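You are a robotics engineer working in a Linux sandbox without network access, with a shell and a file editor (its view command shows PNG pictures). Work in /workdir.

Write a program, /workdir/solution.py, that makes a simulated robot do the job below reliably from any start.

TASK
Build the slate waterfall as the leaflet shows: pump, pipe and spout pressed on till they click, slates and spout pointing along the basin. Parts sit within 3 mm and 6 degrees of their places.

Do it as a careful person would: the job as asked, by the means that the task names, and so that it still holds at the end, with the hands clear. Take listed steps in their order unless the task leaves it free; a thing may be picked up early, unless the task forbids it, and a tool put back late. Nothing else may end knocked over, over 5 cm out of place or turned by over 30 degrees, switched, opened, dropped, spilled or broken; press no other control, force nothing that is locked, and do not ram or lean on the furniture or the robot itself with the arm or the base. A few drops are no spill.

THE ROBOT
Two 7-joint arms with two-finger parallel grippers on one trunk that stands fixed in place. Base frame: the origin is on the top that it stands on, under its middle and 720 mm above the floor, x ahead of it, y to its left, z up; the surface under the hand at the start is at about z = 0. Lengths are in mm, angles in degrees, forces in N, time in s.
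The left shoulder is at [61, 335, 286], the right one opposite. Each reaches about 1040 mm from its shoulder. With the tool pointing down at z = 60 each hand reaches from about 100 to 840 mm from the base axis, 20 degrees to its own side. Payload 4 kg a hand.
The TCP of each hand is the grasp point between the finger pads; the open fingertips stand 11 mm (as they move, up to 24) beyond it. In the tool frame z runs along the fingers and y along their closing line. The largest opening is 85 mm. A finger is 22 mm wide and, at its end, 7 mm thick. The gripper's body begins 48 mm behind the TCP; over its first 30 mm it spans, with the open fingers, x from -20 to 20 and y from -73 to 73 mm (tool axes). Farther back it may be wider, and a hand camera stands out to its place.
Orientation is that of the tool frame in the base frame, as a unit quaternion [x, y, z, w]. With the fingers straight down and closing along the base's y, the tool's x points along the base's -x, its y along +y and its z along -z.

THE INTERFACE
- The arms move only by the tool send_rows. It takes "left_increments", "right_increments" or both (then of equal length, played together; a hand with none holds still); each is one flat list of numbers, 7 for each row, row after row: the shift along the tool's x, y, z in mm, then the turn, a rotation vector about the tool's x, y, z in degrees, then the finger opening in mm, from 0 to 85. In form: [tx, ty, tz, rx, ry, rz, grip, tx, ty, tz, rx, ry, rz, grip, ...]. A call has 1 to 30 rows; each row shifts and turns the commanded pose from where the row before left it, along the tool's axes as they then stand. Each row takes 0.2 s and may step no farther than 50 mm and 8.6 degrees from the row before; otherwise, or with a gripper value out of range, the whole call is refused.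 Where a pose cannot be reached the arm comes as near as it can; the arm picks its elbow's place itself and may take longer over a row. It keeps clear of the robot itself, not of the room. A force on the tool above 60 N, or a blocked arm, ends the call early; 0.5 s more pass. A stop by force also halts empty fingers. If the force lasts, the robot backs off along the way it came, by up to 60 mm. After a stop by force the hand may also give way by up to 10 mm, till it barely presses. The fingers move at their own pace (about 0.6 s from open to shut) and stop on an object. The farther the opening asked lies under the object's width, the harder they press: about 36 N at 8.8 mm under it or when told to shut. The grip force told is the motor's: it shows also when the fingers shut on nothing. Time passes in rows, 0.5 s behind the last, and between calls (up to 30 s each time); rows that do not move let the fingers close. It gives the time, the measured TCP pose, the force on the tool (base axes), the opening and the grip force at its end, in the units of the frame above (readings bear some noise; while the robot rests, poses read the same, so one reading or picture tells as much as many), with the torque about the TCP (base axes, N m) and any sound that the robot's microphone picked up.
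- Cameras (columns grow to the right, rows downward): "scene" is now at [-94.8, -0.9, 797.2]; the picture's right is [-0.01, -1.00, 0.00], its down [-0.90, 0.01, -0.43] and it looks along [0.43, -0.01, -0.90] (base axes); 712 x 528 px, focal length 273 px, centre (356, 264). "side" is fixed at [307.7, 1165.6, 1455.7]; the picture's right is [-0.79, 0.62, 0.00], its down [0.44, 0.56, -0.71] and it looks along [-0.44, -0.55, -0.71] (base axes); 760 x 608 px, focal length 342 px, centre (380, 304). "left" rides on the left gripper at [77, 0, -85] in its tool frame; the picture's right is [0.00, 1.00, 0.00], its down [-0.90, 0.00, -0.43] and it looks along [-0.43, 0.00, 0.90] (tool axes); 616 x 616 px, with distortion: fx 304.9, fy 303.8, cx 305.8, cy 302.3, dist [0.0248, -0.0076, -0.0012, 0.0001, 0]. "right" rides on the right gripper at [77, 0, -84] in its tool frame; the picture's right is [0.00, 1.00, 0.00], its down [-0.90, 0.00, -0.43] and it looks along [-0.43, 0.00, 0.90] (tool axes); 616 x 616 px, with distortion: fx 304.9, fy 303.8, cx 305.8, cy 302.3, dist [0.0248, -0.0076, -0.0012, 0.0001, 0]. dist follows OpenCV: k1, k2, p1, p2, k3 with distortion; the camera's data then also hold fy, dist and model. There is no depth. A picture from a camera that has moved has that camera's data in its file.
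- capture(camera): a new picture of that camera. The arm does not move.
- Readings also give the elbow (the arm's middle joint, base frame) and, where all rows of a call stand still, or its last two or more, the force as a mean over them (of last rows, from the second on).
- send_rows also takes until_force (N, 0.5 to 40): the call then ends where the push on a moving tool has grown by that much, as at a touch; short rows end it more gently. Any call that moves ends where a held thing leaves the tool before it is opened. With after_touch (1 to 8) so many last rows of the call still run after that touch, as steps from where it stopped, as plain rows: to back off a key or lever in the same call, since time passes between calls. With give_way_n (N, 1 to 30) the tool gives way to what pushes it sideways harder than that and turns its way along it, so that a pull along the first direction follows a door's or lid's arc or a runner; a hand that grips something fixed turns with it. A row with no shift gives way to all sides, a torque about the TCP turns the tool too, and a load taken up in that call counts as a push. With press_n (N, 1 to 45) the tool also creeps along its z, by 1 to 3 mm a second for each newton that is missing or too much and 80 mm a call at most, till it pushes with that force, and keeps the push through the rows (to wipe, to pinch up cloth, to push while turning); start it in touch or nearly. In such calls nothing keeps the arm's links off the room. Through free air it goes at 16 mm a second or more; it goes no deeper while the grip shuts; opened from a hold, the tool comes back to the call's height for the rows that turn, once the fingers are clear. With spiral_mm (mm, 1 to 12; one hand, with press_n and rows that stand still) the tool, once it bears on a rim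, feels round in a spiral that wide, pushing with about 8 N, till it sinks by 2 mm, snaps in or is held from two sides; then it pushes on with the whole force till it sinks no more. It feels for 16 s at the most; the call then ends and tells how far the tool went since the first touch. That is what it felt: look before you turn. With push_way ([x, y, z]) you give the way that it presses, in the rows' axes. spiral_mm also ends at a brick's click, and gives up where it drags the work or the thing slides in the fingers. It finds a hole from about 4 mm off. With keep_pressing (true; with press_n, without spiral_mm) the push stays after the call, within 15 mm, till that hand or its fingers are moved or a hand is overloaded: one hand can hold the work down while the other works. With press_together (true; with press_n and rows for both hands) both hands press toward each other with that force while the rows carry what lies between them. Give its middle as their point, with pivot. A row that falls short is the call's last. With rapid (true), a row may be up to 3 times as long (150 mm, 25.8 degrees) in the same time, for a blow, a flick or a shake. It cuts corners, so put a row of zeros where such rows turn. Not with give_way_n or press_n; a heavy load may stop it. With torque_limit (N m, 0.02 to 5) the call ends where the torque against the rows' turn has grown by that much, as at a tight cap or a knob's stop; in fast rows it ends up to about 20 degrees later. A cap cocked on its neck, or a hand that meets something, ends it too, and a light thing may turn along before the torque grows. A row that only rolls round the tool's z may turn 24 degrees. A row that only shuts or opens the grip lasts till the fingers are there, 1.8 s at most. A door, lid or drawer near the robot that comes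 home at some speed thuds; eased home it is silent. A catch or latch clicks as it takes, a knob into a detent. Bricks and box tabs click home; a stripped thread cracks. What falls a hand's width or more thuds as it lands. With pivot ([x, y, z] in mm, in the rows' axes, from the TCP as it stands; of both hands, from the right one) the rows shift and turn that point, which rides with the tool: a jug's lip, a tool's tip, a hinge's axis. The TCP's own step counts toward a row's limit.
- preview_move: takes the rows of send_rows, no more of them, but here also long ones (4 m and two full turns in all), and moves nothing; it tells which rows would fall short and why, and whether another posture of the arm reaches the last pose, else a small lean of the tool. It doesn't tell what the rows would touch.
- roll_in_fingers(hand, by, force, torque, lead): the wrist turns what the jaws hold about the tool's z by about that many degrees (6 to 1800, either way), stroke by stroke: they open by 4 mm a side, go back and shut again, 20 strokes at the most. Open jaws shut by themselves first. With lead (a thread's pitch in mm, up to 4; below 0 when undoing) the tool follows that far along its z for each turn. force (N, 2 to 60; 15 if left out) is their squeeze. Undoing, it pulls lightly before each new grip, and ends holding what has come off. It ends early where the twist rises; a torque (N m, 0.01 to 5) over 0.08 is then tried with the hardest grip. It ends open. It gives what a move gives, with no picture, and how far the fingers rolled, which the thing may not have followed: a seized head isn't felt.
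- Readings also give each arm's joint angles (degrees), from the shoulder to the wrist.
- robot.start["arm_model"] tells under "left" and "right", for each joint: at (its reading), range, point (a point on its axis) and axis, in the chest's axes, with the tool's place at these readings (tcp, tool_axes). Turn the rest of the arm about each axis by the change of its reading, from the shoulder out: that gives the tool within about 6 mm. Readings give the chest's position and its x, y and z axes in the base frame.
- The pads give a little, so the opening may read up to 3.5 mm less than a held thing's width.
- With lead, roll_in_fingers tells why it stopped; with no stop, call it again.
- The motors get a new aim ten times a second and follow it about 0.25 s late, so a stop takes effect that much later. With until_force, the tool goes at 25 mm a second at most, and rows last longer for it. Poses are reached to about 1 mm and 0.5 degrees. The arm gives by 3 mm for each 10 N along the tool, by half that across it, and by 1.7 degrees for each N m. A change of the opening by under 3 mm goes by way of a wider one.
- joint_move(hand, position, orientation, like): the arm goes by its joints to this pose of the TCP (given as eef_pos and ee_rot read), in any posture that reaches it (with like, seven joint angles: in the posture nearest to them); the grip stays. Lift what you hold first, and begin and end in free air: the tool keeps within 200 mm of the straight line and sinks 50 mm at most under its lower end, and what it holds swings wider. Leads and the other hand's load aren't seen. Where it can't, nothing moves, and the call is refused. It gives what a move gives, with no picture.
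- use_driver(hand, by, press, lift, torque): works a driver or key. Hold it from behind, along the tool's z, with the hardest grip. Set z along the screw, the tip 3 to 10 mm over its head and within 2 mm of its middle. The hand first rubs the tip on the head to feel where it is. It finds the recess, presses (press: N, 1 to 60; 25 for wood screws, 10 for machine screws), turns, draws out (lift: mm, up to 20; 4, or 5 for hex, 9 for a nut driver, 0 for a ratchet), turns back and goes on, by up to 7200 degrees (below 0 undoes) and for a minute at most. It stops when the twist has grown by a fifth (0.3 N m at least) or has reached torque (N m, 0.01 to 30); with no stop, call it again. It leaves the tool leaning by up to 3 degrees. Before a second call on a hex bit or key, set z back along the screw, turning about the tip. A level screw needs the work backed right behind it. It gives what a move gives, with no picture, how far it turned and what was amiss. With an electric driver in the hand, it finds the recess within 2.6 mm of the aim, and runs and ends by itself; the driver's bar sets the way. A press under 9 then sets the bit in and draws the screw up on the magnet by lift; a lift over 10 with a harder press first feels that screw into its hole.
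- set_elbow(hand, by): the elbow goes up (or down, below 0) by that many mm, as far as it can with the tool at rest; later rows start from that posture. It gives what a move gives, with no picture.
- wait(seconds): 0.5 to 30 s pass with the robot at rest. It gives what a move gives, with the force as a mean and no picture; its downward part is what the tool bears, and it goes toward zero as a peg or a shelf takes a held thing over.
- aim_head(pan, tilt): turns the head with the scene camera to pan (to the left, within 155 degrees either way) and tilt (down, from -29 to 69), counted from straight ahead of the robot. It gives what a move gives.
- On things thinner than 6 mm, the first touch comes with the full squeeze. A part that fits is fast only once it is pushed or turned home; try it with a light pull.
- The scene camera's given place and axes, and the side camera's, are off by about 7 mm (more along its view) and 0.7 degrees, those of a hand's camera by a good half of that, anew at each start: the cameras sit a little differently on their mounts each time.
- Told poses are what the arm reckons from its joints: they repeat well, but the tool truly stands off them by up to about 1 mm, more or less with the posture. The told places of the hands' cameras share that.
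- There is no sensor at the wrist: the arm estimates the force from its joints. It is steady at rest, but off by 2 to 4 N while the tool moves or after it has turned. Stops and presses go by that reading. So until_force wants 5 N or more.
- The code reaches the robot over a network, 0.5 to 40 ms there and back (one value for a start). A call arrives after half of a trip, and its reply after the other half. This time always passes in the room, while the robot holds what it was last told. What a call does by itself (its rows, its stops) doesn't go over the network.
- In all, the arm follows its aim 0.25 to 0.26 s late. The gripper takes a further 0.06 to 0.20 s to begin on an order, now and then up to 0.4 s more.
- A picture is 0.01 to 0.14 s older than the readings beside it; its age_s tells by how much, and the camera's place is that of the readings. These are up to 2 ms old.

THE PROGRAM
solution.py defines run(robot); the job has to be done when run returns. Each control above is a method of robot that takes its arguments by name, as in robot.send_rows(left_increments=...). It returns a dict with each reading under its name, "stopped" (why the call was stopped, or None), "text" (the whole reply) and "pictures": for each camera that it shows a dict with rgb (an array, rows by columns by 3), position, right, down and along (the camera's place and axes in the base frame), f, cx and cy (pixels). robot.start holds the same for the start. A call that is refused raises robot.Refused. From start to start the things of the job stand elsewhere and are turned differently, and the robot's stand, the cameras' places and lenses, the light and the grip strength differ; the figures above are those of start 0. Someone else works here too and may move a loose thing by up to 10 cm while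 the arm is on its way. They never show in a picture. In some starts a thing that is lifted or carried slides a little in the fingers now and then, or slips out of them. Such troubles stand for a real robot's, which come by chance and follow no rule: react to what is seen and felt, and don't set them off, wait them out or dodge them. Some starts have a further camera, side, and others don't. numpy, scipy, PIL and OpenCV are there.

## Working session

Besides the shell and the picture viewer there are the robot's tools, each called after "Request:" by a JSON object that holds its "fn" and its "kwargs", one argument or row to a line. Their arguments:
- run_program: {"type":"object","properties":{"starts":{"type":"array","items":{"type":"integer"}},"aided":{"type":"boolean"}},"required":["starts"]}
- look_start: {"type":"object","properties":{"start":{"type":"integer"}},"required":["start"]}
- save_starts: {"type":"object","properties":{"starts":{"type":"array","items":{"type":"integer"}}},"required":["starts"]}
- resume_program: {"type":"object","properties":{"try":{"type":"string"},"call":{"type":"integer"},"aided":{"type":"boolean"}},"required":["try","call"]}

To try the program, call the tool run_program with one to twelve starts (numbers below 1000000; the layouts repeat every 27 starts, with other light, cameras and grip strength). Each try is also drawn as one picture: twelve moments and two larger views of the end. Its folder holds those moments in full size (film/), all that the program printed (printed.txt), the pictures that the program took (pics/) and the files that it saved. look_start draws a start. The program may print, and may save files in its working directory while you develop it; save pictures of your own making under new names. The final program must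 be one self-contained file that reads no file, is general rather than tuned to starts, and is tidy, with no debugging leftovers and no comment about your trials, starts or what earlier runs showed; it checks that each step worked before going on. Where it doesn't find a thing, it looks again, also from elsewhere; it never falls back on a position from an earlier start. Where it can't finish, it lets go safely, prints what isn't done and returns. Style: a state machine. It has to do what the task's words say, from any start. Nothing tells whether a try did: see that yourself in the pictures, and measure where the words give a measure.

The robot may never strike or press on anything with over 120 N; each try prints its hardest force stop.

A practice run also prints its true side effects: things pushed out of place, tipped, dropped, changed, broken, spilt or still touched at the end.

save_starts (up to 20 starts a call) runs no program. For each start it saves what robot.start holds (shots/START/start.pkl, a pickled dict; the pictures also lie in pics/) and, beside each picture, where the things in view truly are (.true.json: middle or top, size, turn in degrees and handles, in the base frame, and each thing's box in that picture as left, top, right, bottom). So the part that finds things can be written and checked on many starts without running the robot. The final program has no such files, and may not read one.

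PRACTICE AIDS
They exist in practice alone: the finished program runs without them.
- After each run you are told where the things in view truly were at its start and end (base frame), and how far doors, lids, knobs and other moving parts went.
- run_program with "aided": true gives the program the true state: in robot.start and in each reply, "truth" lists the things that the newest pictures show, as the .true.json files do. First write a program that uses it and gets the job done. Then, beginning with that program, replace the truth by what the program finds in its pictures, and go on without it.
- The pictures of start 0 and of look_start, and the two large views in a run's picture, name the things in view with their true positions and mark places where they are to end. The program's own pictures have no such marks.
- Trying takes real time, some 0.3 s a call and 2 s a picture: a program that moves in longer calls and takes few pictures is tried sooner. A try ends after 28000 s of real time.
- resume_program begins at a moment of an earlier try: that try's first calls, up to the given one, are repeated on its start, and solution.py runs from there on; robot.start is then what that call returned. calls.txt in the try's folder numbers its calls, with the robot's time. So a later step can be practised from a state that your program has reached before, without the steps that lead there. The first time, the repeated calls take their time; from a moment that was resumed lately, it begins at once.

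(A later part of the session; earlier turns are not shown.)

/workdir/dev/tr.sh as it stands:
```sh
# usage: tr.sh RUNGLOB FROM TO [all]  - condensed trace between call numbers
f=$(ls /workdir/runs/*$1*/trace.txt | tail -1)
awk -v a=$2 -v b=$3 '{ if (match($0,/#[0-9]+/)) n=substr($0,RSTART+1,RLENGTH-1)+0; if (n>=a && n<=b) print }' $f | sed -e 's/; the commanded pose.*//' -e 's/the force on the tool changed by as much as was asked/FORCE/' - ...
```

Request:
{"fn": "run_program", "kwargs": {
  "starts": [93,282,238,103,265,363,157,118,16,91,84,4],
  "aided": true
}}

```text
start 93: the program ran to its end; ended at 33 s after 14 calls; force stops 0; side effects: none; picture: runs/018_start93/film.png
truly, at the start (base frame, mm): filter block middle [767.0, -184.0, -23.0], turned -106.0 degrees; basin grate middle [945.0, -402.0, -18.0], turned -180.0 degrees; long slate middle [323.0, -170.0, -25.0], turned 158.0 degrees; medium slate middle [658.0, -174.0, -29.0], turned -15.0 degrees; short slate middle [413.0, -385.0, -19.0], turned -14.0 degrees; potted button fern middle [184.0, -337.0, 6.0], turned 18.0 degrees; potted button fern middle [295.0, -445.0, 16.0], turned 167.0 degrees; water pump middle [688.0, -469.0, -10.0], turned -88.0 degrees; brass spout middle [311.0, -313.0, -16.0], turned -65.0 degrees; slate waterfall leaflet middle [485.0, -602.0, 93.0], turned 180.0 degrees; slate waterfall board middle [625.0, -347.0, -24.0], turned -180.0 degrees
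truly, at the end (base frame, mm): filter block middle [767.0, -184.0, -23.0], turned -106.0 degrees; basin grate middle [945.0, -402.0, -18.0], turned -180.0 degrees; long slate middle [323.0, -170.0, -25.0], turned 158.0 degrees; medium slate middle [658.0, -174.0, -29.0], turned -15.0 degrees; short slate middle [413.0, -385.0, -19.0], turned -14.0 degrees; potted button fern middle [184.0, -337.0, 6.0], turned 18.0 degrees; potted button fern middle [295.0, -445.0, 16.0], turned 167.0 degrees; water pump middle [688.0, -469.0, -10.0], turned -88.0 degrees; riser pipe middle [1015.0, -272.0, 35.0], turned -180.0 degrees; brass spout middle [311.0, -313.0, -16.0], turned -65.0 degrees; clip jar lid middle [-236.0, 576.0, 119.0], turned to 220.0 degrees (shut 0.0, open 220.0); waterfall basin middle [710.0, -347.0, -2.0], turned -180.0 degrees; plant guide card middle [-183.0, 493.0, 69.0], turned 96.0 degrees; slate waterfall board middle [625.0, -347.0, -24.0], turned -180.0 degrees; plastic beaker middle [-232.0, 607.0, 41.0], turned 90.0 degrees; crumpled paper towel middle [-280.0, 515.0, 89.0], turned 106.0 degrees
truly, parts that move: clip jar lid turns from 0 (shut) to 220 (open) degrees: 220 at the start, 220 to 220 on the way, 220 at the end
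#14 stopped by harness
#14 t=33 pics=2 cpu=5 real=41

start 282: the program ran to its end; ended at 34 s after 14 calls; force stops 0; side effects: none; picture: runs/018_start282/film.png
truly, at the start (base frame, mm): filter block middle [767.0, -184.0, -23.0], turned -106.0 degrees; basin grate middle [945.0, -402.0, -18.0], turned -180.0 degrees; long slate middle [323.0, -170.0, -25.0], turned 158.0 degrees; medium slate middle [658.0, -174.0, -29.0], turned -15.0 degrees; short slate middle [413.0, -385.0, -19.0], turned -14.0 degrees; potted button fern middle [184.0, -337.0, 6.0], turned 18.0 degrees; potted button fern middle [295.0, -445.0, 16.0], turned 167.0 degrees; water pump middle [688.0, -469.0, -10.0], turned -88.0 degrees; riser pipe middle [1015.0, -272.0, 35.0], turned -180.0 degrees; brass spout middle [311.0, -313.0, -16.0], turned -65.0 degrees; slate waterfall leaflet middle [485.0, -602.0, 93.0], turned 180.0 degrees; slate waterfall board middle [625.0, -347.0, -24.0], turned -180.0 degrees
truly, at the end (base frame, mm): filter block middle [767.0, -184.0, -23.0], turned -106.0 degrees; basin grate middle [945.0, -402.0, -18.0], turned -180.0 degrees; long slate middle [323.0, -170.0, -25.0], turned 158.0 degrees; medium slate middle [658.0, -174.0, -29.0], turned -15.0 degrees; short slate middle [413.0, -385.0, -19.0], turned -14.0 degrees; potted button fern middle [184.0, -337.0, 6.0], turned 18.0 degrees; potted button fern middle [295.0, -445.0, 16.0], turned 167.0 degrees; water pump middle [688.0, -469.0, -10.0], turned -88.0 degrees; riser pipe middle [1015.0, -272.0, 35.0], turned -180.0 degrees; brass spout middle [311.0, -313.0, -16.0], turned -65.0 degrees; waterfall basin middle [710.0, -347.0, -2.0], turned -180.0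 degrees; plant guide card middle [-183.0, 493.0, 69.0], turned 96.0 degrees; slate waterfall board middle [625.0, -347.0, -24.0], turned -180.0 degrees; plastic beaker middle [-232.0, 607.0, 41.0], turned 90.0 degrees; clip jar middle [-276.0, 500.0, 83.0], turned -28.0 degrees; red nerve plant middle [-331.0, 656.0, 65.0], turned -129.0 degrees
#14 stopped by harness
#14 t=34 pics=2 cpu=5 real=49

start 238: the program ran to its end; ended at 33 s after 14 calls; force stops 0; side effects: none; picture: runs/018_start238/film.png
truly, at the start (base frame, mm): filter block middle [729.0, -457.0, -13.0], turned 23.0 degrees; basin grate middle [945.0, -402.0, -18.0], turned -180.0 degrees; long slate middle [396.0, -263.0, -20.0], turned -180.0 degrees; medium slate middle [413.0, -347.0, -19.0], turned -180.0 degrees; short slate middle [550.0, -389.0, -19.0], turned 94.0 degrees; potted button fern middle [248.0, -225.0, 16.0], turned 90.0 degrees; potted button fern middle [258.0, -447.0, 16.0], turned -174.0 degrees; water pump middle [756.0, -164.0, -20.0], turned -165.0 degrees; riser pipe middle [1015.0, -272.0, 35.0], turned -180.0 degrees; brass spout middle [384.0, -163.0, -26.0], turned 67.0 degrees
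truly, at the end (base frame, mm): filter block middle [729.0, -457.0, -13.0], turned 23.0 degrees; basin grate middle [945.0, -402.0, -18.0], turned -180.0 degrees; long slate middle [396.0, -263.0, -20.0], turned -180.0 degrees; medium slate middle [413.0, -347.0, -19.0], turned -180.0 degrees; short slate middle [550.0, -389.0, -19.0], turned 94.0 degrees; potted button fern middle [248.0, -225.0, 16.0], turned 90.0 degrees; potted button fern middle [258.0, -447.0, 16.0], turned -174.0 degrees; water pump middle [756.0, -164.0, -20.0], turned -165.0 degrees; riser pipe middle [1015.0, -272.0, 35.0], turned -180.0 degrees; brass spout middle [384.0, -163.0, -26.0], turned 67.0 degrees; plant guide card middle [-183.0, 493.0, 69.0], turned 96.0 degrees; waterfall basin middle [710.0, -347.0, -2.0], turned -180.0 degrees; slate waterfall board middle [625.0, -347.0, -24.0], turned -180.0 degrees
#14 stopped by harness
#14 t=33 pics=2 cpu=4 real=44

start 103: the program ran to its end; ended at 34 s after 14 calls; force stops 0; side effects: none; picture: runs/018_start103/film.png
truly, at the start (base frame, mm): filter block middle [729.0, -457.0, -13.0], turned 23.0 degrees; basin grate middle [945.0, -402.0, -18.0], turned -180.0 degrees; long slate middle [395.0, -263.0, -20.0], turned 180.0 degrees; medium slate middle [412.0, -347.0, -19.0], turned -180.0 degrees; short slate middle [550.0, -390.0, -19.0], turned 94.0 degrees; potted button fern middle [248.0, -225.0, 16.0], turned 89.0 degrees; potted button fern middle [258.0, -447.0, 16.0], turned -174.0 degrees; water pump middle [756.0, -164.0, -20.0], turned -165.0 degrees; riser pipe middle [1015.0, -272.0, 35.0], turned 180.0 degrees; brass spout middle [384.0, -163.0, -26.0], turned 67.0 degrees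; slate waterfall leaflet middle [485.0, -602.0, 93.0], turned 180.0 degrees
truly, at the end (base frame, mm): filter block middle [729.0, -457.0, -13.0], turned 23.0 degrees; basin grate middle [945.0, -402.0, -18.0], turned -180.0 degrees; long slate middle [395.0, -263.0, -20.0], turned 180.0 degrees; medium slate middle [412.0, -347.0, -19.0], turned -180.0 degrees; short slate middle [550.0, -390.0, -19.0], turned 94.0 degrees; potted button fern middle [248.0, -225.0, 16.0], turned 89.0 degrees; potted button fern middle [258.0, -447.0, 16.0], turned -174.0 degrees; water pump middle [756.0, -164.0, -20.0], turned -165.0 degrees; riser pipe middle [1015.0, -272.0, 35.0], turned 180.0 degrees; brass spout middle [384.0, -163.0, -26.0], turned 67.0 degrees; waterfall basin middle [710.0, -347.0, -2.0], turned 180.0 degrees; plant guide card middle [-183.0, 493.0, 69.0], turned 96.0 degrees; slate waterfall board middle [625.0, -347.0, -24.0], turned 180.0 degrees; slate waterfall leaflet middle [485.0, -602.0, 93.0], turned 180.0 degrees
#14 stopped by harness
#14 t=34 pics=2 cpu=5 real=51

start 265: the program ran to its end; ended at 33 s after 15 calls; force stops 0; side effects: none; picture: runs/018_start265/film.png
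truly, at the start (base frame, mm): filter block middle [729.0, -457.0, -13.0], turned 23.0 degrees; basin grate middle [945.0, -402.0, -18.0], turned -180.0 degrees; long slate middle [396.0, -263.0, -20.0], turned -180.0 degrees; medium slate middle [413.0, -347.0, -19.0], turned -180.0 degrees; short slate middle [550.0, -389.0, -19.0], turned 94.0 degrees; potted button fern middle [248.0, -225.0, 16.0], turned 90.0 degrees; potted button fern middle [258.0, -447.0, 16.0], turned -174.0 degrees; water pump middle [756.0, -164.0, -20.0], turned -165.0 degrees; riser pipe middle [1015.0, -272.0, 35.0], turned -180.0 degrees; brass spout middle [384.0, -163.0, -26.0], turned 67.0 degrees; slate waterfall leaflet middle [485.0, -602.0, 93.0], turned -180.0 degrees; wooden shirt tray middle [575.0, -565.0, 569.0], turned -180.0 degrees
truly, at the end (base frame, mm): filter block middle [729.0, -457.0, -13.0], turned 23.0 degrees; basin grate middle [945.0, -402.0, -18.0], turned -180.0 degrees; long slate middle [396.0, -263.0, -20.0], turned -180.0 degrees; medium slate middle [413.0, -347.0, -19.0], turned -180.0 degrees; short slate middle [550.0, -389.0, -19.0], turned 94.0 degrees; potted button fern middle [248.0, -225.0, 16.0], turned 90.0 degrees; potted button fern middle [258.0, -447.0, 16.0], turned -174.0 degrees; water pump middle [756.0, -164.0, -20.0], turned -165.0 degrees; riser pipe middle [1015.0, -272.0, 35.0], turned -180.0 degrees; brass spout middle [384.0, -163.0, -26.0], turned 67.0 degrees; waterfall basin middle [710.0, -347.0, -2.0], turned -180.0 degrees; plant guide card middle [-183.0, 493.0, 69.0], turned 96.0 degrees; slate waterfall board middle [625.0, -347.0, -24.0], turned -180.0 degrees; plastic beaker middle [-232.0, 607.0, 41.0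], turned 90.0 degrees; crumpled paper towel middle [-280.0, 515.0, 89.0], turned 106.0 degrees; clip jar middle [-276.0, 499.0, 83.0], turned -28.0 degrees
#15 stopped by harness
#15 t=32 pics=2 cpu=5 real=45

start 363: the program ran to its end; ended at 33 s after 14 calls; force stops 0; side effects: none; picture: runs/018_start363/film.png
truly, at the start (base frame, mm): filter block middle [767.0, -184.0, -23.0], turned -106.0 degrees; basin grate middle [945.0, -402.0, -18.0], turned -180.0 degrees; long slate middle [323.0, -170.0, -25.0], turned 158.0 degrees; medium slate middle [658.0, -174.0, -29.0], turned -15.0 degrees; short slate middle [413.0, -385.0, -19.0], turned -14.0 degrees; potted button fern middle [184.0, -337.0, 6.0], turned 18.0 degrees; potted button fern middle [295.0, -445.0, 16.0], turned 167.0 degrees; water pump middle [688.0, -469.0, -10.0], turned -88.0 degrees; riser pipe middle [1015.0, -272.0, 35.0], turned -180.0 degrees; brass spout middle [311.0, -313.0, -16.0], turned -65.0 degrees; slate waterfall leaflet middle [485.0, -602.0, 93.0], turned 180.0 degrees; slate waterfall board middle [625.0, -347.0, -24.0], turned -180.0 degrees
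truly, at the end (base frame, mm): filter block middle [767.0, -184.0, -23.0], turned -106.0 degrees; basin grate middle [945.0, -402.0, -18.0], turned -180.0 degrees; long slate middle [323.0, -170.0, -25.0], turned 158.0 degrees; medium slate middle [658.0, -174.0, -29.0], turned -15.0 degrees; short slate middle [413.0, -385.0, -19.0], turned -14.0 degrees; potted button fern middle [184.0, -337.0, 6.0], turned 18.0 degrees; potted button fern middle [295.0, -445.0, 16.0], turned 167.0 degrees; water pump middle [688.0, -469.0, -10.0], turned -88.0 degrees; riser pipe middle [1015.0, -272.0, 35.0], turned -180.0 degrees; brass spout middle [311.0, -313.0, -16.0], turned -65.0 degrees; waterfall basin middle [710.0, -347.0, -2.0], turned -180.0 degrees; plant guide card middle [-183.0, 493.0, 69.0], turned 96.0 degrees; slate waterfall board middle [625.0, -347.0, -24.0], turned -180.0 degrees; plastic beaker middle [-232.0, 607.0, 41.0], turned 90.0 degrees; clip jar middle [-276.0, 500.0, 83.0], turned -28.0 degrees; paper napkin middle [-237.0, 509.0, 0.0], its own corners [[-146.0, 431.0, 0.0], [-158.0, 600.0, 0.0], [-327.0, 588.0, 0.0], [-315.0, 419.0, 0.0]], 100% lying open
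#14 stopped by harness
#14 t=33 pics=2 cpu=5 real=47

start 157: the program ran to its end; ended at 33 s after 14 calls; force stops 0; side effects: none; picture: runs/018_start157/film.png
truly, at the start (base frame, mm): filter block middle [729.0, -457.0, -13.0], turned 23.0 degrees; basin grate middle [945.0, -402.0, -18.0], turned -180.0 degrees; long slate middle [395.0, -263.0, -20.0], turned 180.0 degrees; medium slate middle [412.0, -347.0, -19.0], turned -180.0 degrees; short slate middle [550.0, -390.0, -19.0], turned 94.0 degrees; potted button fern middle [248.0, -225.0, 16.0], turned 89.0 degrees; potted button fern middle [258.0, -447.0, 16.0], turned -174.0 degrees; water pump middle [756.0, -164.0, -20.0], turned -165.0 degrees; riser pipe middle [1015.0, -272.0, 35.0], turned 180.0 degrees; brass spout middle [384.0, -163.0, -26.0], turned 67.0 degrees; slate waterfall leaflet middle [485.0, -602.0, 93.0], turned 180.0 degrees; wooden shirt tray middle [575.0, -565.0, 569.0], turned -180.0 degrees; folded yellow t-shirt middle [575.0, -566.0, 576.0], turned 179.0 degrees
truly, at the end (base frame, mm): filter block middle [729.0, -457.0, -13.0], turned 23.0 degrees; basin grate middle [945.0, -402.0, -18.0], turned -180.0 degrees; long slate middle [395.0, -263.0, -20.0], turned 180.0 degrees; medium slate middle [412.0, -347.0, -19.0], turned -180.0 degrees; short slate middle [550.0, -390.0, -19.0], turned 94.0 degrees; potted button fern middle [248.0, -225.0, 16.0], turned 89.0 degrees; potted button fern middle [258.0, -447.0, 16.0], turned -174.0 degrees; water pump middle [756.0, -164.0, -20.0], turned -165.0 degrees; riser pipe middle [1015.0, -272.0, 35.0], turned 180.0 degrees; brass spout middle [384.0, -163.0, -26.0], turned 67.0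 degrees; waterfall basin middle [710.0, -347.0, -2.0], turned 180.0 degrees; plant guide card middle [-183.0, 493.0, 69.0], turned 96.0 degrees; slate waterfall board middle [625.0, -347.0, -24.0], turned 180.0 degrees; plastic beaker middle [-232.0, 607.0, 41.0], turned 90.0 degrees; crumpled paper towel middle [-280.0, 515.0, 89.0], turned 106.0 degrees; clip jar middle [-276.0, 500.0, 83.0], turned -28.0 degrees
#14 stopped by harness
#14 t=33 pics=2 cpu=4 real=45

start 118: the program ran to its end; ended at 49 s after 23 calls; force stops 0; side effects: none; picture: runs/018_start118/film.png
truly, at the start (base frame, mm): filter block middle [177.0, 380.0, 27.0], turned -42.0 degrees; basin grate middle [352.0, 345.0, 22.0], turned -90.0 degrees; long slate middle [213.0, -205.0, 20.0], turned -90.0 degrees; medium slate middle [297.0, -188.0, 21.0], turned -90.0 degrees; short slate middle [410.0, -371.0, 21.0], turned -108.0 degrees; potted button fern middle [160.0, -348.0, 56.0], turned 154.0 degrees; potted button fern middle [396.0, -152.0, 56.0], turned 61.0 degrees; water pump middle [122.0, 52.0, 20.0], turned -116.0 degrees; riser pipe middle [222.0, 415.0, 75.0], turned -90.0 degrees; brass spout middle [307.0, -392.0, 24.0], turned 20.0 degrees; yellow t-shirt middle [560.0, 279.0, 32.0], its own corners (two of the hem, then the upper outer ends) [[481.0, 275.0, 1.0], [553.0, 283.0, 1.0], [609.0, 181.0, 1.0], [505.0, 356.0, 1.0]], the middle of its top edge [644.0, 257.0, 5.0], 20% lying open; plant guide card middle [333.0, -771.0, 109.0], turned 172.0 degrees; kitchen timer middle [510.0, 600.0, 177.0], turned -90.0 degrees; dial middle [510.0, 600.0, 208.0], turned to 0.0 degrees (shut 0.0, open 355.0); planting stick middle [377.0,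 -888.0, 159.0], turned -143.0 degrees; clip jar middle [352.0, -883.0, 123.0], turned 78.0 degrees
truly, at the end (base frame, mm): filter block middle [177.0, 380.0, 27.0], turned -42.0 degrees; basin grate middle [352.0, 345.0, 22.0], turned -90.0 degrees; long slate middle [213.0, -205.0, 20.0], turned -90.0 degrees; medium slate middle [297.0, -188.0, 21.0], turned -90.0 degrees; short slate middle [410.0, -371.0, 21.0], turned -108.0 degrees; potted button fern middle [160.0, -348.0, 56.0], turned 154.0 degrees; potted button fern middle [396.0, -152.0, 56.0], turned 61.0 degrees; water pump middle [122.0, 52.0, 20.0], turned -116.0 degrees; riser pipe middle [222.0, 415.0, 75.0], turned -90.0 degrees; brass spout middle [307.0, -392.0, 24.0], turned 20.0 degrees; waterfall basin middle [297.0, 110.0, 38.0], turned -90.0 degrees; slate waterfall board middle [297.0, 25.0, 16.0], turned -90.0 degrees; kitchen scale middle [220.0, 670.0, 169.0], turned -90.0 degrees; slate waterfall leaflet middle [552.0, -115.0, 133.0], turned -90.0 degrees; saucers drawer middle [155.0, 759.0, 15.0], slid to 0.0 (shut 0.0, open 270.0); wooden shirt tray middle [515.0, -25.0, 609.0], turned -90.0 degrees
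truly, parts that move: dial turns from 0 (shut) to 355 (open) degrees: 0 at the start, 0 to 0 on the way, 0 at the end; kitchen scale tare button slides from 0 (shut) to 2 (open) mm: -0 at the start, -0 to -0 on the way, -0 at the end; saucers drawer slides from 0 (shut) to 270 (open) mm: 0 at the start, 0 to 0 on the way, 0 at the end
#8 CLEAR_VIEW: the left arm was stopped on its way
#23 stopped by harness
#23 t=49 pics=2 cpu=5 real=68

start 16: the program ran to its end; ended at 34 s after 12 calls; force stops 0; side effects: none; picture: runs/018_start16/film.png
truly, at the start (base frame, mm): filter block middle [225.0, 445.0, 27.0], turned 92.0 degrees; basin grate middle [402.0, 345.0, 22.0], turned -90.0 degrees; long slate middle [263.0, -205.0, 20.0], turned -90.0 degrees; medium slate middle [347.0, -188.0, 21.0], turned -90.0 degrees; short slate middle [466.0, 162.0, 21.0], turned 101.0 degrees; potted button fern middle [445.0, -349.0, 56.0], turned -48.0 degrees; potted button fern middle [466.0, -92.0, 56.0], turned -151.0 degrees; water pump middle [212.0, 317.0, 30.0], turned 89.0 degrees; riser pipe middle [272.0, 415.0, 75.0], turned -90.0 degrees; brass spout middle [323.0, -406.0, 14.0], turned 135.0 degrees; waterfall basin middle [347.0, 110.0, 38.0], turned -90.0 degrees; plant guide card middle [383.0, -771.0, 109.0], turned 172.0 degrees; kitchen scale middle [270.0, 670.0, 169.0], turned -90.0 degrees; dial middle [560.0, 600.0, 208.0], turned to 0.0 degrees (shut 0.0, open 355.0); kitchen timer middle [560.0, 600.0, 177.0], turned -90.0 degrees; yellow t-shirt middle [610.0, 279.0, 32.0], its own corners (two of the hem, then the upper outer ends) [[531.0, 275.0, 1.0], [603.0, 283.0, 1.0], [659.0, 181.0, 1.0], [555.0, 356.0, 1.0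]], the middle of its top edge [694.0, 257.0, 5.0], 20% lying open
truly, at the end (base frame, mm): filter block middle [225.0, 445.0, 27.0], turned 92.0 degrees; basin grate middle [402.0, 345.0, 22.0], turned -90.0 degrees; long slate middle [263.0, -205.0, 20.0], turned -90.0 degrees; medium slate middle [347.0, -188.0, 21.0], turned -90.0 degrees; short slate middle [466.0, 162.0, 21.0], turned 101.0 degrees; potted button fern middle [445.0, -349.0, 56.0], turned -48.0 degrees; potted button fern middle [466.0, -92.0, 56.0], turned -151.0 degrees; water pump middle [212.0, 317.0, 30.0], turned 89.0 degrees; riser pipe middle [272.0, 415.0, 75.0], turned -90.0 degrees; brass spout middle [323.0, -406.0, 14.0], turned 135.0 degrees; waterfall basin middle [347.0, 110.0, 38.0], turned -90.0 degrees; slate waterfall board middle [347.0, 25.0, 16.0], turned -90.0 degrees; slate waterfall leaflet middle [602.0, -115.0, 133.0], turned -90.0 degrees; kitchen scale middle [270.0, 670.0, 169.0], turned -90.0 degrees; saucers drawer middle [205.0, 759.0, 15.0], slid to 0.0 (shut 0.0, open 270.0); wooden shirt tray middle [565.0, -25.0, 609.0], turned -90.0 degrees
truly, parts that move: dial turns from 0 (shut) to 355 (open) degrees: 0 at the start, 0 to 0 on the way, 0 at the end; clip jar lid turns from 0 (shut) to 220 (open) degrees: 220 at the start, 220 to 220 on the way, 220 at the end; saucers drawer slides from 0 (shut) to 270 (open) mm: 0 at the start, 0 to 0 on the way, 0 at the end
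#12 stopped by harness
#12 t=34 pics=2 cpu=5 real=49

start 91: the program ran to its end; ended at 32 s after 13 calls; force stops 0; side effects: none; picture: runs/018_start91/film.png
truly, at the start (base frame, mm): filter block middle [177.0, 380.0, 27.0], turned -42.0 degrees; basin grate middle [352.0, 345.0, 22.0], turned -90.0 degrees; long slate middle [213.0, -205.0, 20.0], turned -90.0 degrees; medium slate middle [297.0, -188.0, 21.0], turned -90.0 degrees; short slate middle [410.0, -371.0, 21.0], turned -108.0 degrees; potted button fern middle [160.0, -348.0, 56.0], turned 154.0 degrees; potted button fern middle [396.0, -152.0, 56.0], turned 61.0 degrees; water pump middle [122.0, 52.0, 20.0], turned -116.0 degrees; riser pipe middle [222.0, 415.0, 75.0], turned -90.0 degrees; brass spout middle [307.0, -392.0, 24.0], turned 20.0 degrees; slate waterfall leaflet middle [552.0, -115.0, 133.0], turned -90.0 degrees; waterfall basin middle [297.0, 110.0, 38.0], turned -90.0 degrees; wooden shirt tray middle [515.0, -25.0, 609.0], turned -90.0 degrees; folded yellow t-shirt middle [516.0, -25.0, 616.0], turned -91.0 degrees; slate waterfall board middle [297.0, 25.0, 16.0], turned -90.0 degrees; folded yellow t-shirt middle [518.0, -28.0, 637.0], turned -89.0 degrees
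truly, at the end (base frame, mm): filter block middle [177.0, 380.0, 27.0], turned -42.0 degrees; basin grate middle [352.0, 345.0, 22.0], turned -90.0 degrees; long slate middle [213.0, -205.0, 20.0], turned -90.0 degrees; medium slate middle [297.0, -188.0, 21.0], turned -90.0 degrees; short slate middle [410.0, -371.0, 21.0], turned -108.0 degrees; potted button fern middle [160.0, -348.0, 56.0], turned 154.0 degrees; potted button fern middle [396.0, -152.0, 56.0], turned 61.0 degrees; water pump middle [122.0, 52.0, 20.0], turned -116.0 degrees; riser pipe middle [222.0, 415.0, 75.0], turned -90.0 degrees; brass spout middle [307.0, -392.0, 24.0], turned 20.0 degrees; waterfall basin middle [297.0, 110.0, 38.0], turned -90.0 degrees; slate waterfall board middle [297.0, 25.0, 16.0], turned -90.0 degrees; kitchen scale middle [220.0, 670.0, 169.0], turned -90.0 degrees; slate waterfall leaflet middle [552.0, -115.0, 133.0], turned -90.0 degrees; saucers drawer middle [155.0, 759.0, 15.0], slid to 0.0 (shut 0.0, open 270.0); wooden shirt tray middle [515.0, -25.0, 609.0], turned -90.0 degrees
truly, parts that move: dial turns from 0 (shut) to 355 (open) degrees: 0 at the start, 0 to 0 on the way, 0 at the end; saucers drawer slides from 0 (shut) to 270 (open) mm: 0 at the start, 0 to 0 on the way, 0 at the end
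#13 stopped by harness
#13 t=32 pics=2 cpu=5 real=41

start 84: the program ran to its end; ended at 37 s after 13 calls; force stops 0; side effects: none; picture: runs/018_start84/film.png
truly, at the start (base frame, mm): filter block middle [209.0, 419.0, 27.0], turned -54.0 degrees; basin grate middle [402.0, 345.0, 22.0], turned -90.0 degrees; long slate middle [263.0, -205.0, 20.0], turned -90.0 degrees; medium slate middle [347.0, -188.0, 21.0], turned -90.0 degrees; short slate middle [430.0, -203.0, 21.0], turned 62.0 degrees; potted button fern middle [340.0, -287.0, 56.0], turned -102.0 degrees; potted button fern middle [429.0, -76.0, 56.0], turned -101.0 degrees; water pump middle [179.0, 308.0, 25.0], turned -16.0 degrees; riser pipe middle [272.0, 415.0, 75.0], turned -90.0 degrees; brass spout middle [385.0, -427.0, 14.0], turned 9.0 degrees; slate waterfall board middle [347.0, 25.0, 16.0], turned -90.0 degrees; waterfall basin middle [347.0, 110.0, 38.0], turned -90.0 degrees; slate waterfall leaflet middle [601.0, -117.0, 133.0], turned -91.0 degrees; wooden shirt tray middle [565.0, -25.0, 609.0], turned -90.0 degrees; folded yellow t-shirt middle [566.0, -25.0, 616.0], turned -91.0 degrees; yellow t-shirt middle [610.0, 279.0, 32.0], its own corners (two of the hem, then the upper outer ends) [[531.0, 275.0, 1.0], [603.0, 283.0, 1.0], [659.0, 181.0, 1.0], [555.0, 356.0, 1.0]], the middle of its top edge [694.0, 257.0, 5.0], 20% lying open
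truly, at the end (base frame, mm): filter block middle [209.0, 419.0, 27.0], turned -54.0 degrees; basin grate middle [402.0, 345.0, 22.0], turned -90.0 degrees; long slate middle [263.0, -205.0, 20.0], turned -90.0 degrees; medium slate middle [347.0, -188.0, 21.0], turned -90.0 degrees; short slate middle [430.0, -203.0, 21.0], turned 62.0 degrees; potted button fern middle [340.0, -287.0, 56.0], turned -102.0 degrees; potted button fern middle [429.0, -76.0, 56.0], turned -101.0 degrees; water pump middle [179.0, 308.0, 25.0], turned -16.0 degrees; riser pipe middle [272.0, 415.0, 75.0], turned -90.0 degrees; brass spout middle [385.0, -427.0, 14.0], turned 9.0 degrees; slate waterfall board middle [347.0, 25.0, 16.0], turned -90.0 degrees; waterfall basin middle [347.0, 110.0, 38.0], turned -90.0 degrees; slate waterfall leaflet middle [601.0, -117.0, 133.0], turned -91.0 degrees; kitchen scale middle [270.0, 670.0, 169.0], turned -90.0 degrees; saucers drawer middle [205.0, 759.0, 15.0], slid to 0.0 (shut 0.0, open 270.0); wooden shirt tray middle [565.0, -25.0, 609.0], turned -90.0 degrees
truly, parts that move: dial turns from 0 (shut) to 355 (open) degrees: 0 at the start, 0 to 0 on the way, 0 at the end; saucers drawer slides from 0 (shut) to 270 (open) mm: 0 at the start, 0 to 0 on the way, 0 at the end
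#13 stopped by harness
#13 t=37 pics=2 cpu=4 real=45

start 4: the program ran to its end; ended at 37 s after 16 calls; force stops 0; side effects: none; picture: runs/018_start4/film.png
truly, at the start (base frame, mm): filter block middle [208.0, 385.0, 27.0], turned -4.0 degrees; basin grate middle [402.0, 345.0, 22.0], turned -90.0 degrees; long slate middle [177.0, -64.0, 10.0], turned -85.0 degrees; medium slate middle [347.0, -188.0, 21.0], turned -90.0 degrees; short slate middle [399.0, -410.0, 19.0], turned 146.0 degrees; potted button fern middle [374.0, -278.0, 56.0], turned -117.0 degrees; potted button fern middle [208.0, -309.0, 56.0], turned 82.0 degrees; water pump middle [173.0, 104.0, 20.0], turned 154.0 degrees; riser pipe middle [272.0, 415.0, 75.0], turned -90.0 degrees; brass spout middle [456.0, -4.0, 24.0], turned -101.0 degrees; waterfall basin middle [347.0, 110.0, 38.0], turned -90.0 degrees; wooden shirt tray middle [565.0, -25.0, 609.0], turned -90.0 degrees; slate waterfall leaflet middle [602.0, -115.0, 133.0], turned -90.0 degrees; slate waterfall board middle [347.0, 25.0, 16.0], turned -90.0 degrees; folded yellow t-shirt middle [566.0, -25.0, 616.0], turned -91.0 degrees; folded yellow t-shirt middle [568.0, -28.0, 637.0], turned -89.0 degrees
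truly, at the end (base frame, mm): filter block middle [208.0, 385.0, 27.0], turned -4.0 degrees; basin grate middle [402.0, 345.0, 22.0], turned -90.0 degrees; long slate middle [177.0, -64.0, 10.0], turned -85.0 degrees; medium slate middle [347.0, -188.0, 21.0], turned -90.0 degrees; short slate middle [399.0, -410.0, 19.0], turned 146.0 degrees; potted button fern middle [374.0, -278.0, 56.0], turned -117.0 degrees; potted button fern middle [208.0, -309.0, 56.0], turned 82.0 degrees; water pump middle [173.0, 104.0, 20.0], turned 154.0 degrees; riser pipe middle [272.0, 415.0, 75.0], turned -90.0 degrees; brass spout middle [456.0, -4.0, 24.0], turned -101.0 degrees; waterfall basin middle [347.0, 110.0, 38.0], turned -90.0 degrees; slate waterfall board middle [347.0, 25.0, 16.0], turned -90.0 degrees; kitchen scale middle [270.0, 670.0, 169.0], turned -90.0 degrees; slate waterfall leaflet middle [602.0, -115.0, 133.0], turned -90.0 degrees; wooden shirt tray middle [565.0, -25.0, 609.0], turned -90.0 degrees; folded yellow t-shirt middle [566.0, -25.0, 616.0], turned -91.0 degrees
truly, parts that move: dial turns from 0 (shut) to 355 (open) degrees: 0 at the start, 0 to 0 on the way, 0 at the end; saucers drawer slides from 0 (shut) to 270 (open) mm: 0 at the start, 0 to 0 on the way, 0 at the end
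#16 stopped by harness
#16 t=37 pics=2 cpu=5 real=45
```

```bash
cd /workdir; ls; ls runs | tail -15; wc -l src/*; cd dev; bash tr.sh 018_start118 0 23 all
```

```text
dev
dump.py
dump2.py
pics
runs
shots
solution.py
src
start0
016_start93
016_start95
016_start98
018_start103
018_start118
018_start157
018_start16
018_start238
018_start265
018_start282
018_start363
018_start4
018_start84
018_start91
018_start93
    48 src/00_head.py
    86 src/10_geom.py
   119 src/20_shapes.py
   248 src/25_parts.py
   130 src/30_camera.py
   167 src/35_fit.py
   228 src/37_find.py
   160 src/40_kin.py
   292 src/50_arm.py
    88 src/60_plan.py
   251 src/70_cell.py
   142 src/75_planner.py
   453 src/80_machine.py
  2412 total
CLEAR_VIEW basin #0 t=0
#1 s l  -> [398.5,335.5,181.2] F[1.0,0.4,0.9] w85.1  
#2 s l  -> [420.2,348.8,180.7] F[-1.2,0.7,0.2] w85.1  
#3 set_e l  -> [404.2,353.6,166.3] F[0.6,0.6,0.7] w85.1 stopped: the arm was blocked (forearm on something outside)
#4 s r  -> [350.9,-549.6,281.6] F[-0.4,2.0,0.2] w85.1  
#5 s r  -> [276.4,-549.6,281.9] F[0.4,2.7,-1.7] w85.1  
#6 set_e r  -> [276.3,-549.1,282.0] F[0.5,1.9,-1.8] w85.1  
#7 joint l  -> [387.5,345.8,180.9] F[0.6,0.9,-0.2] w85.1 stopped: the arm was blocked
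#8 joint l  -> [403.7,352.7,165.6] F[-0.7,1.3,0.0] w85.1  
!! CLEAR_VIEW: the left arm was stopped on its way
RECOVER basin #8 t=13
CLEAR_VIEW basin #8 t=13
#9 s l  -> [365.5,350.9,166.0] F[0.0,0.7,-0.4] w85.1  
#10 s l  -> [300.4,313.5,165.7] F[0.1,0.9,0.4] w85.1  
#11 set_e l  -> [300.7,313.6,165.9] F[-0.3,0.9,0.0] w85.1  
#12 s r  -> [277.2,-549.0,283.1] F[0.1,1.2,-1.5] w85.1  
#13 s r  -> [212.4,-511.2,283.4] F[0.4,2.3,-1.5] w85.1  
#14 set_e r  -> [212.8,-511.3,283.6] F[0.1,2.2,-1.4] w85.1  
#15 joint r  -> [175.6,-472.3,227.7] F[2.6,0.4,-0.3] w85.1  
#16 joint r  -> [208.1,-334.7,219.4] F[1.9,-1.1,-0.1] w85.1  
#17 joint r  -> [278.2,-334.7,219.9] F[2.6,-2.2,-0.9] w85.1  
FIND_BENCH basin #17 t=30
#18 pic 1 scene
SURVEY basin #18 t=30
#19 joint l  -> [135.4,452.4,307.1] F[-0.6,0.9,0.3] w85.1  
#20 joint l  -> [-65.8,596.6,310.0] F[-0.9,1.5,0.7] w85.1  
#21 joint r  -> [245.9,-166.0,229.9] F[1.8,-1.6,-0.1] w85.1  
#22 joint r  -> [249.5,14.8,246.0] F[3.1,-1.5,-0.4] w85.1  
#23 pic 2 right
!! stopped by harness
!! t=49 pics=2
```

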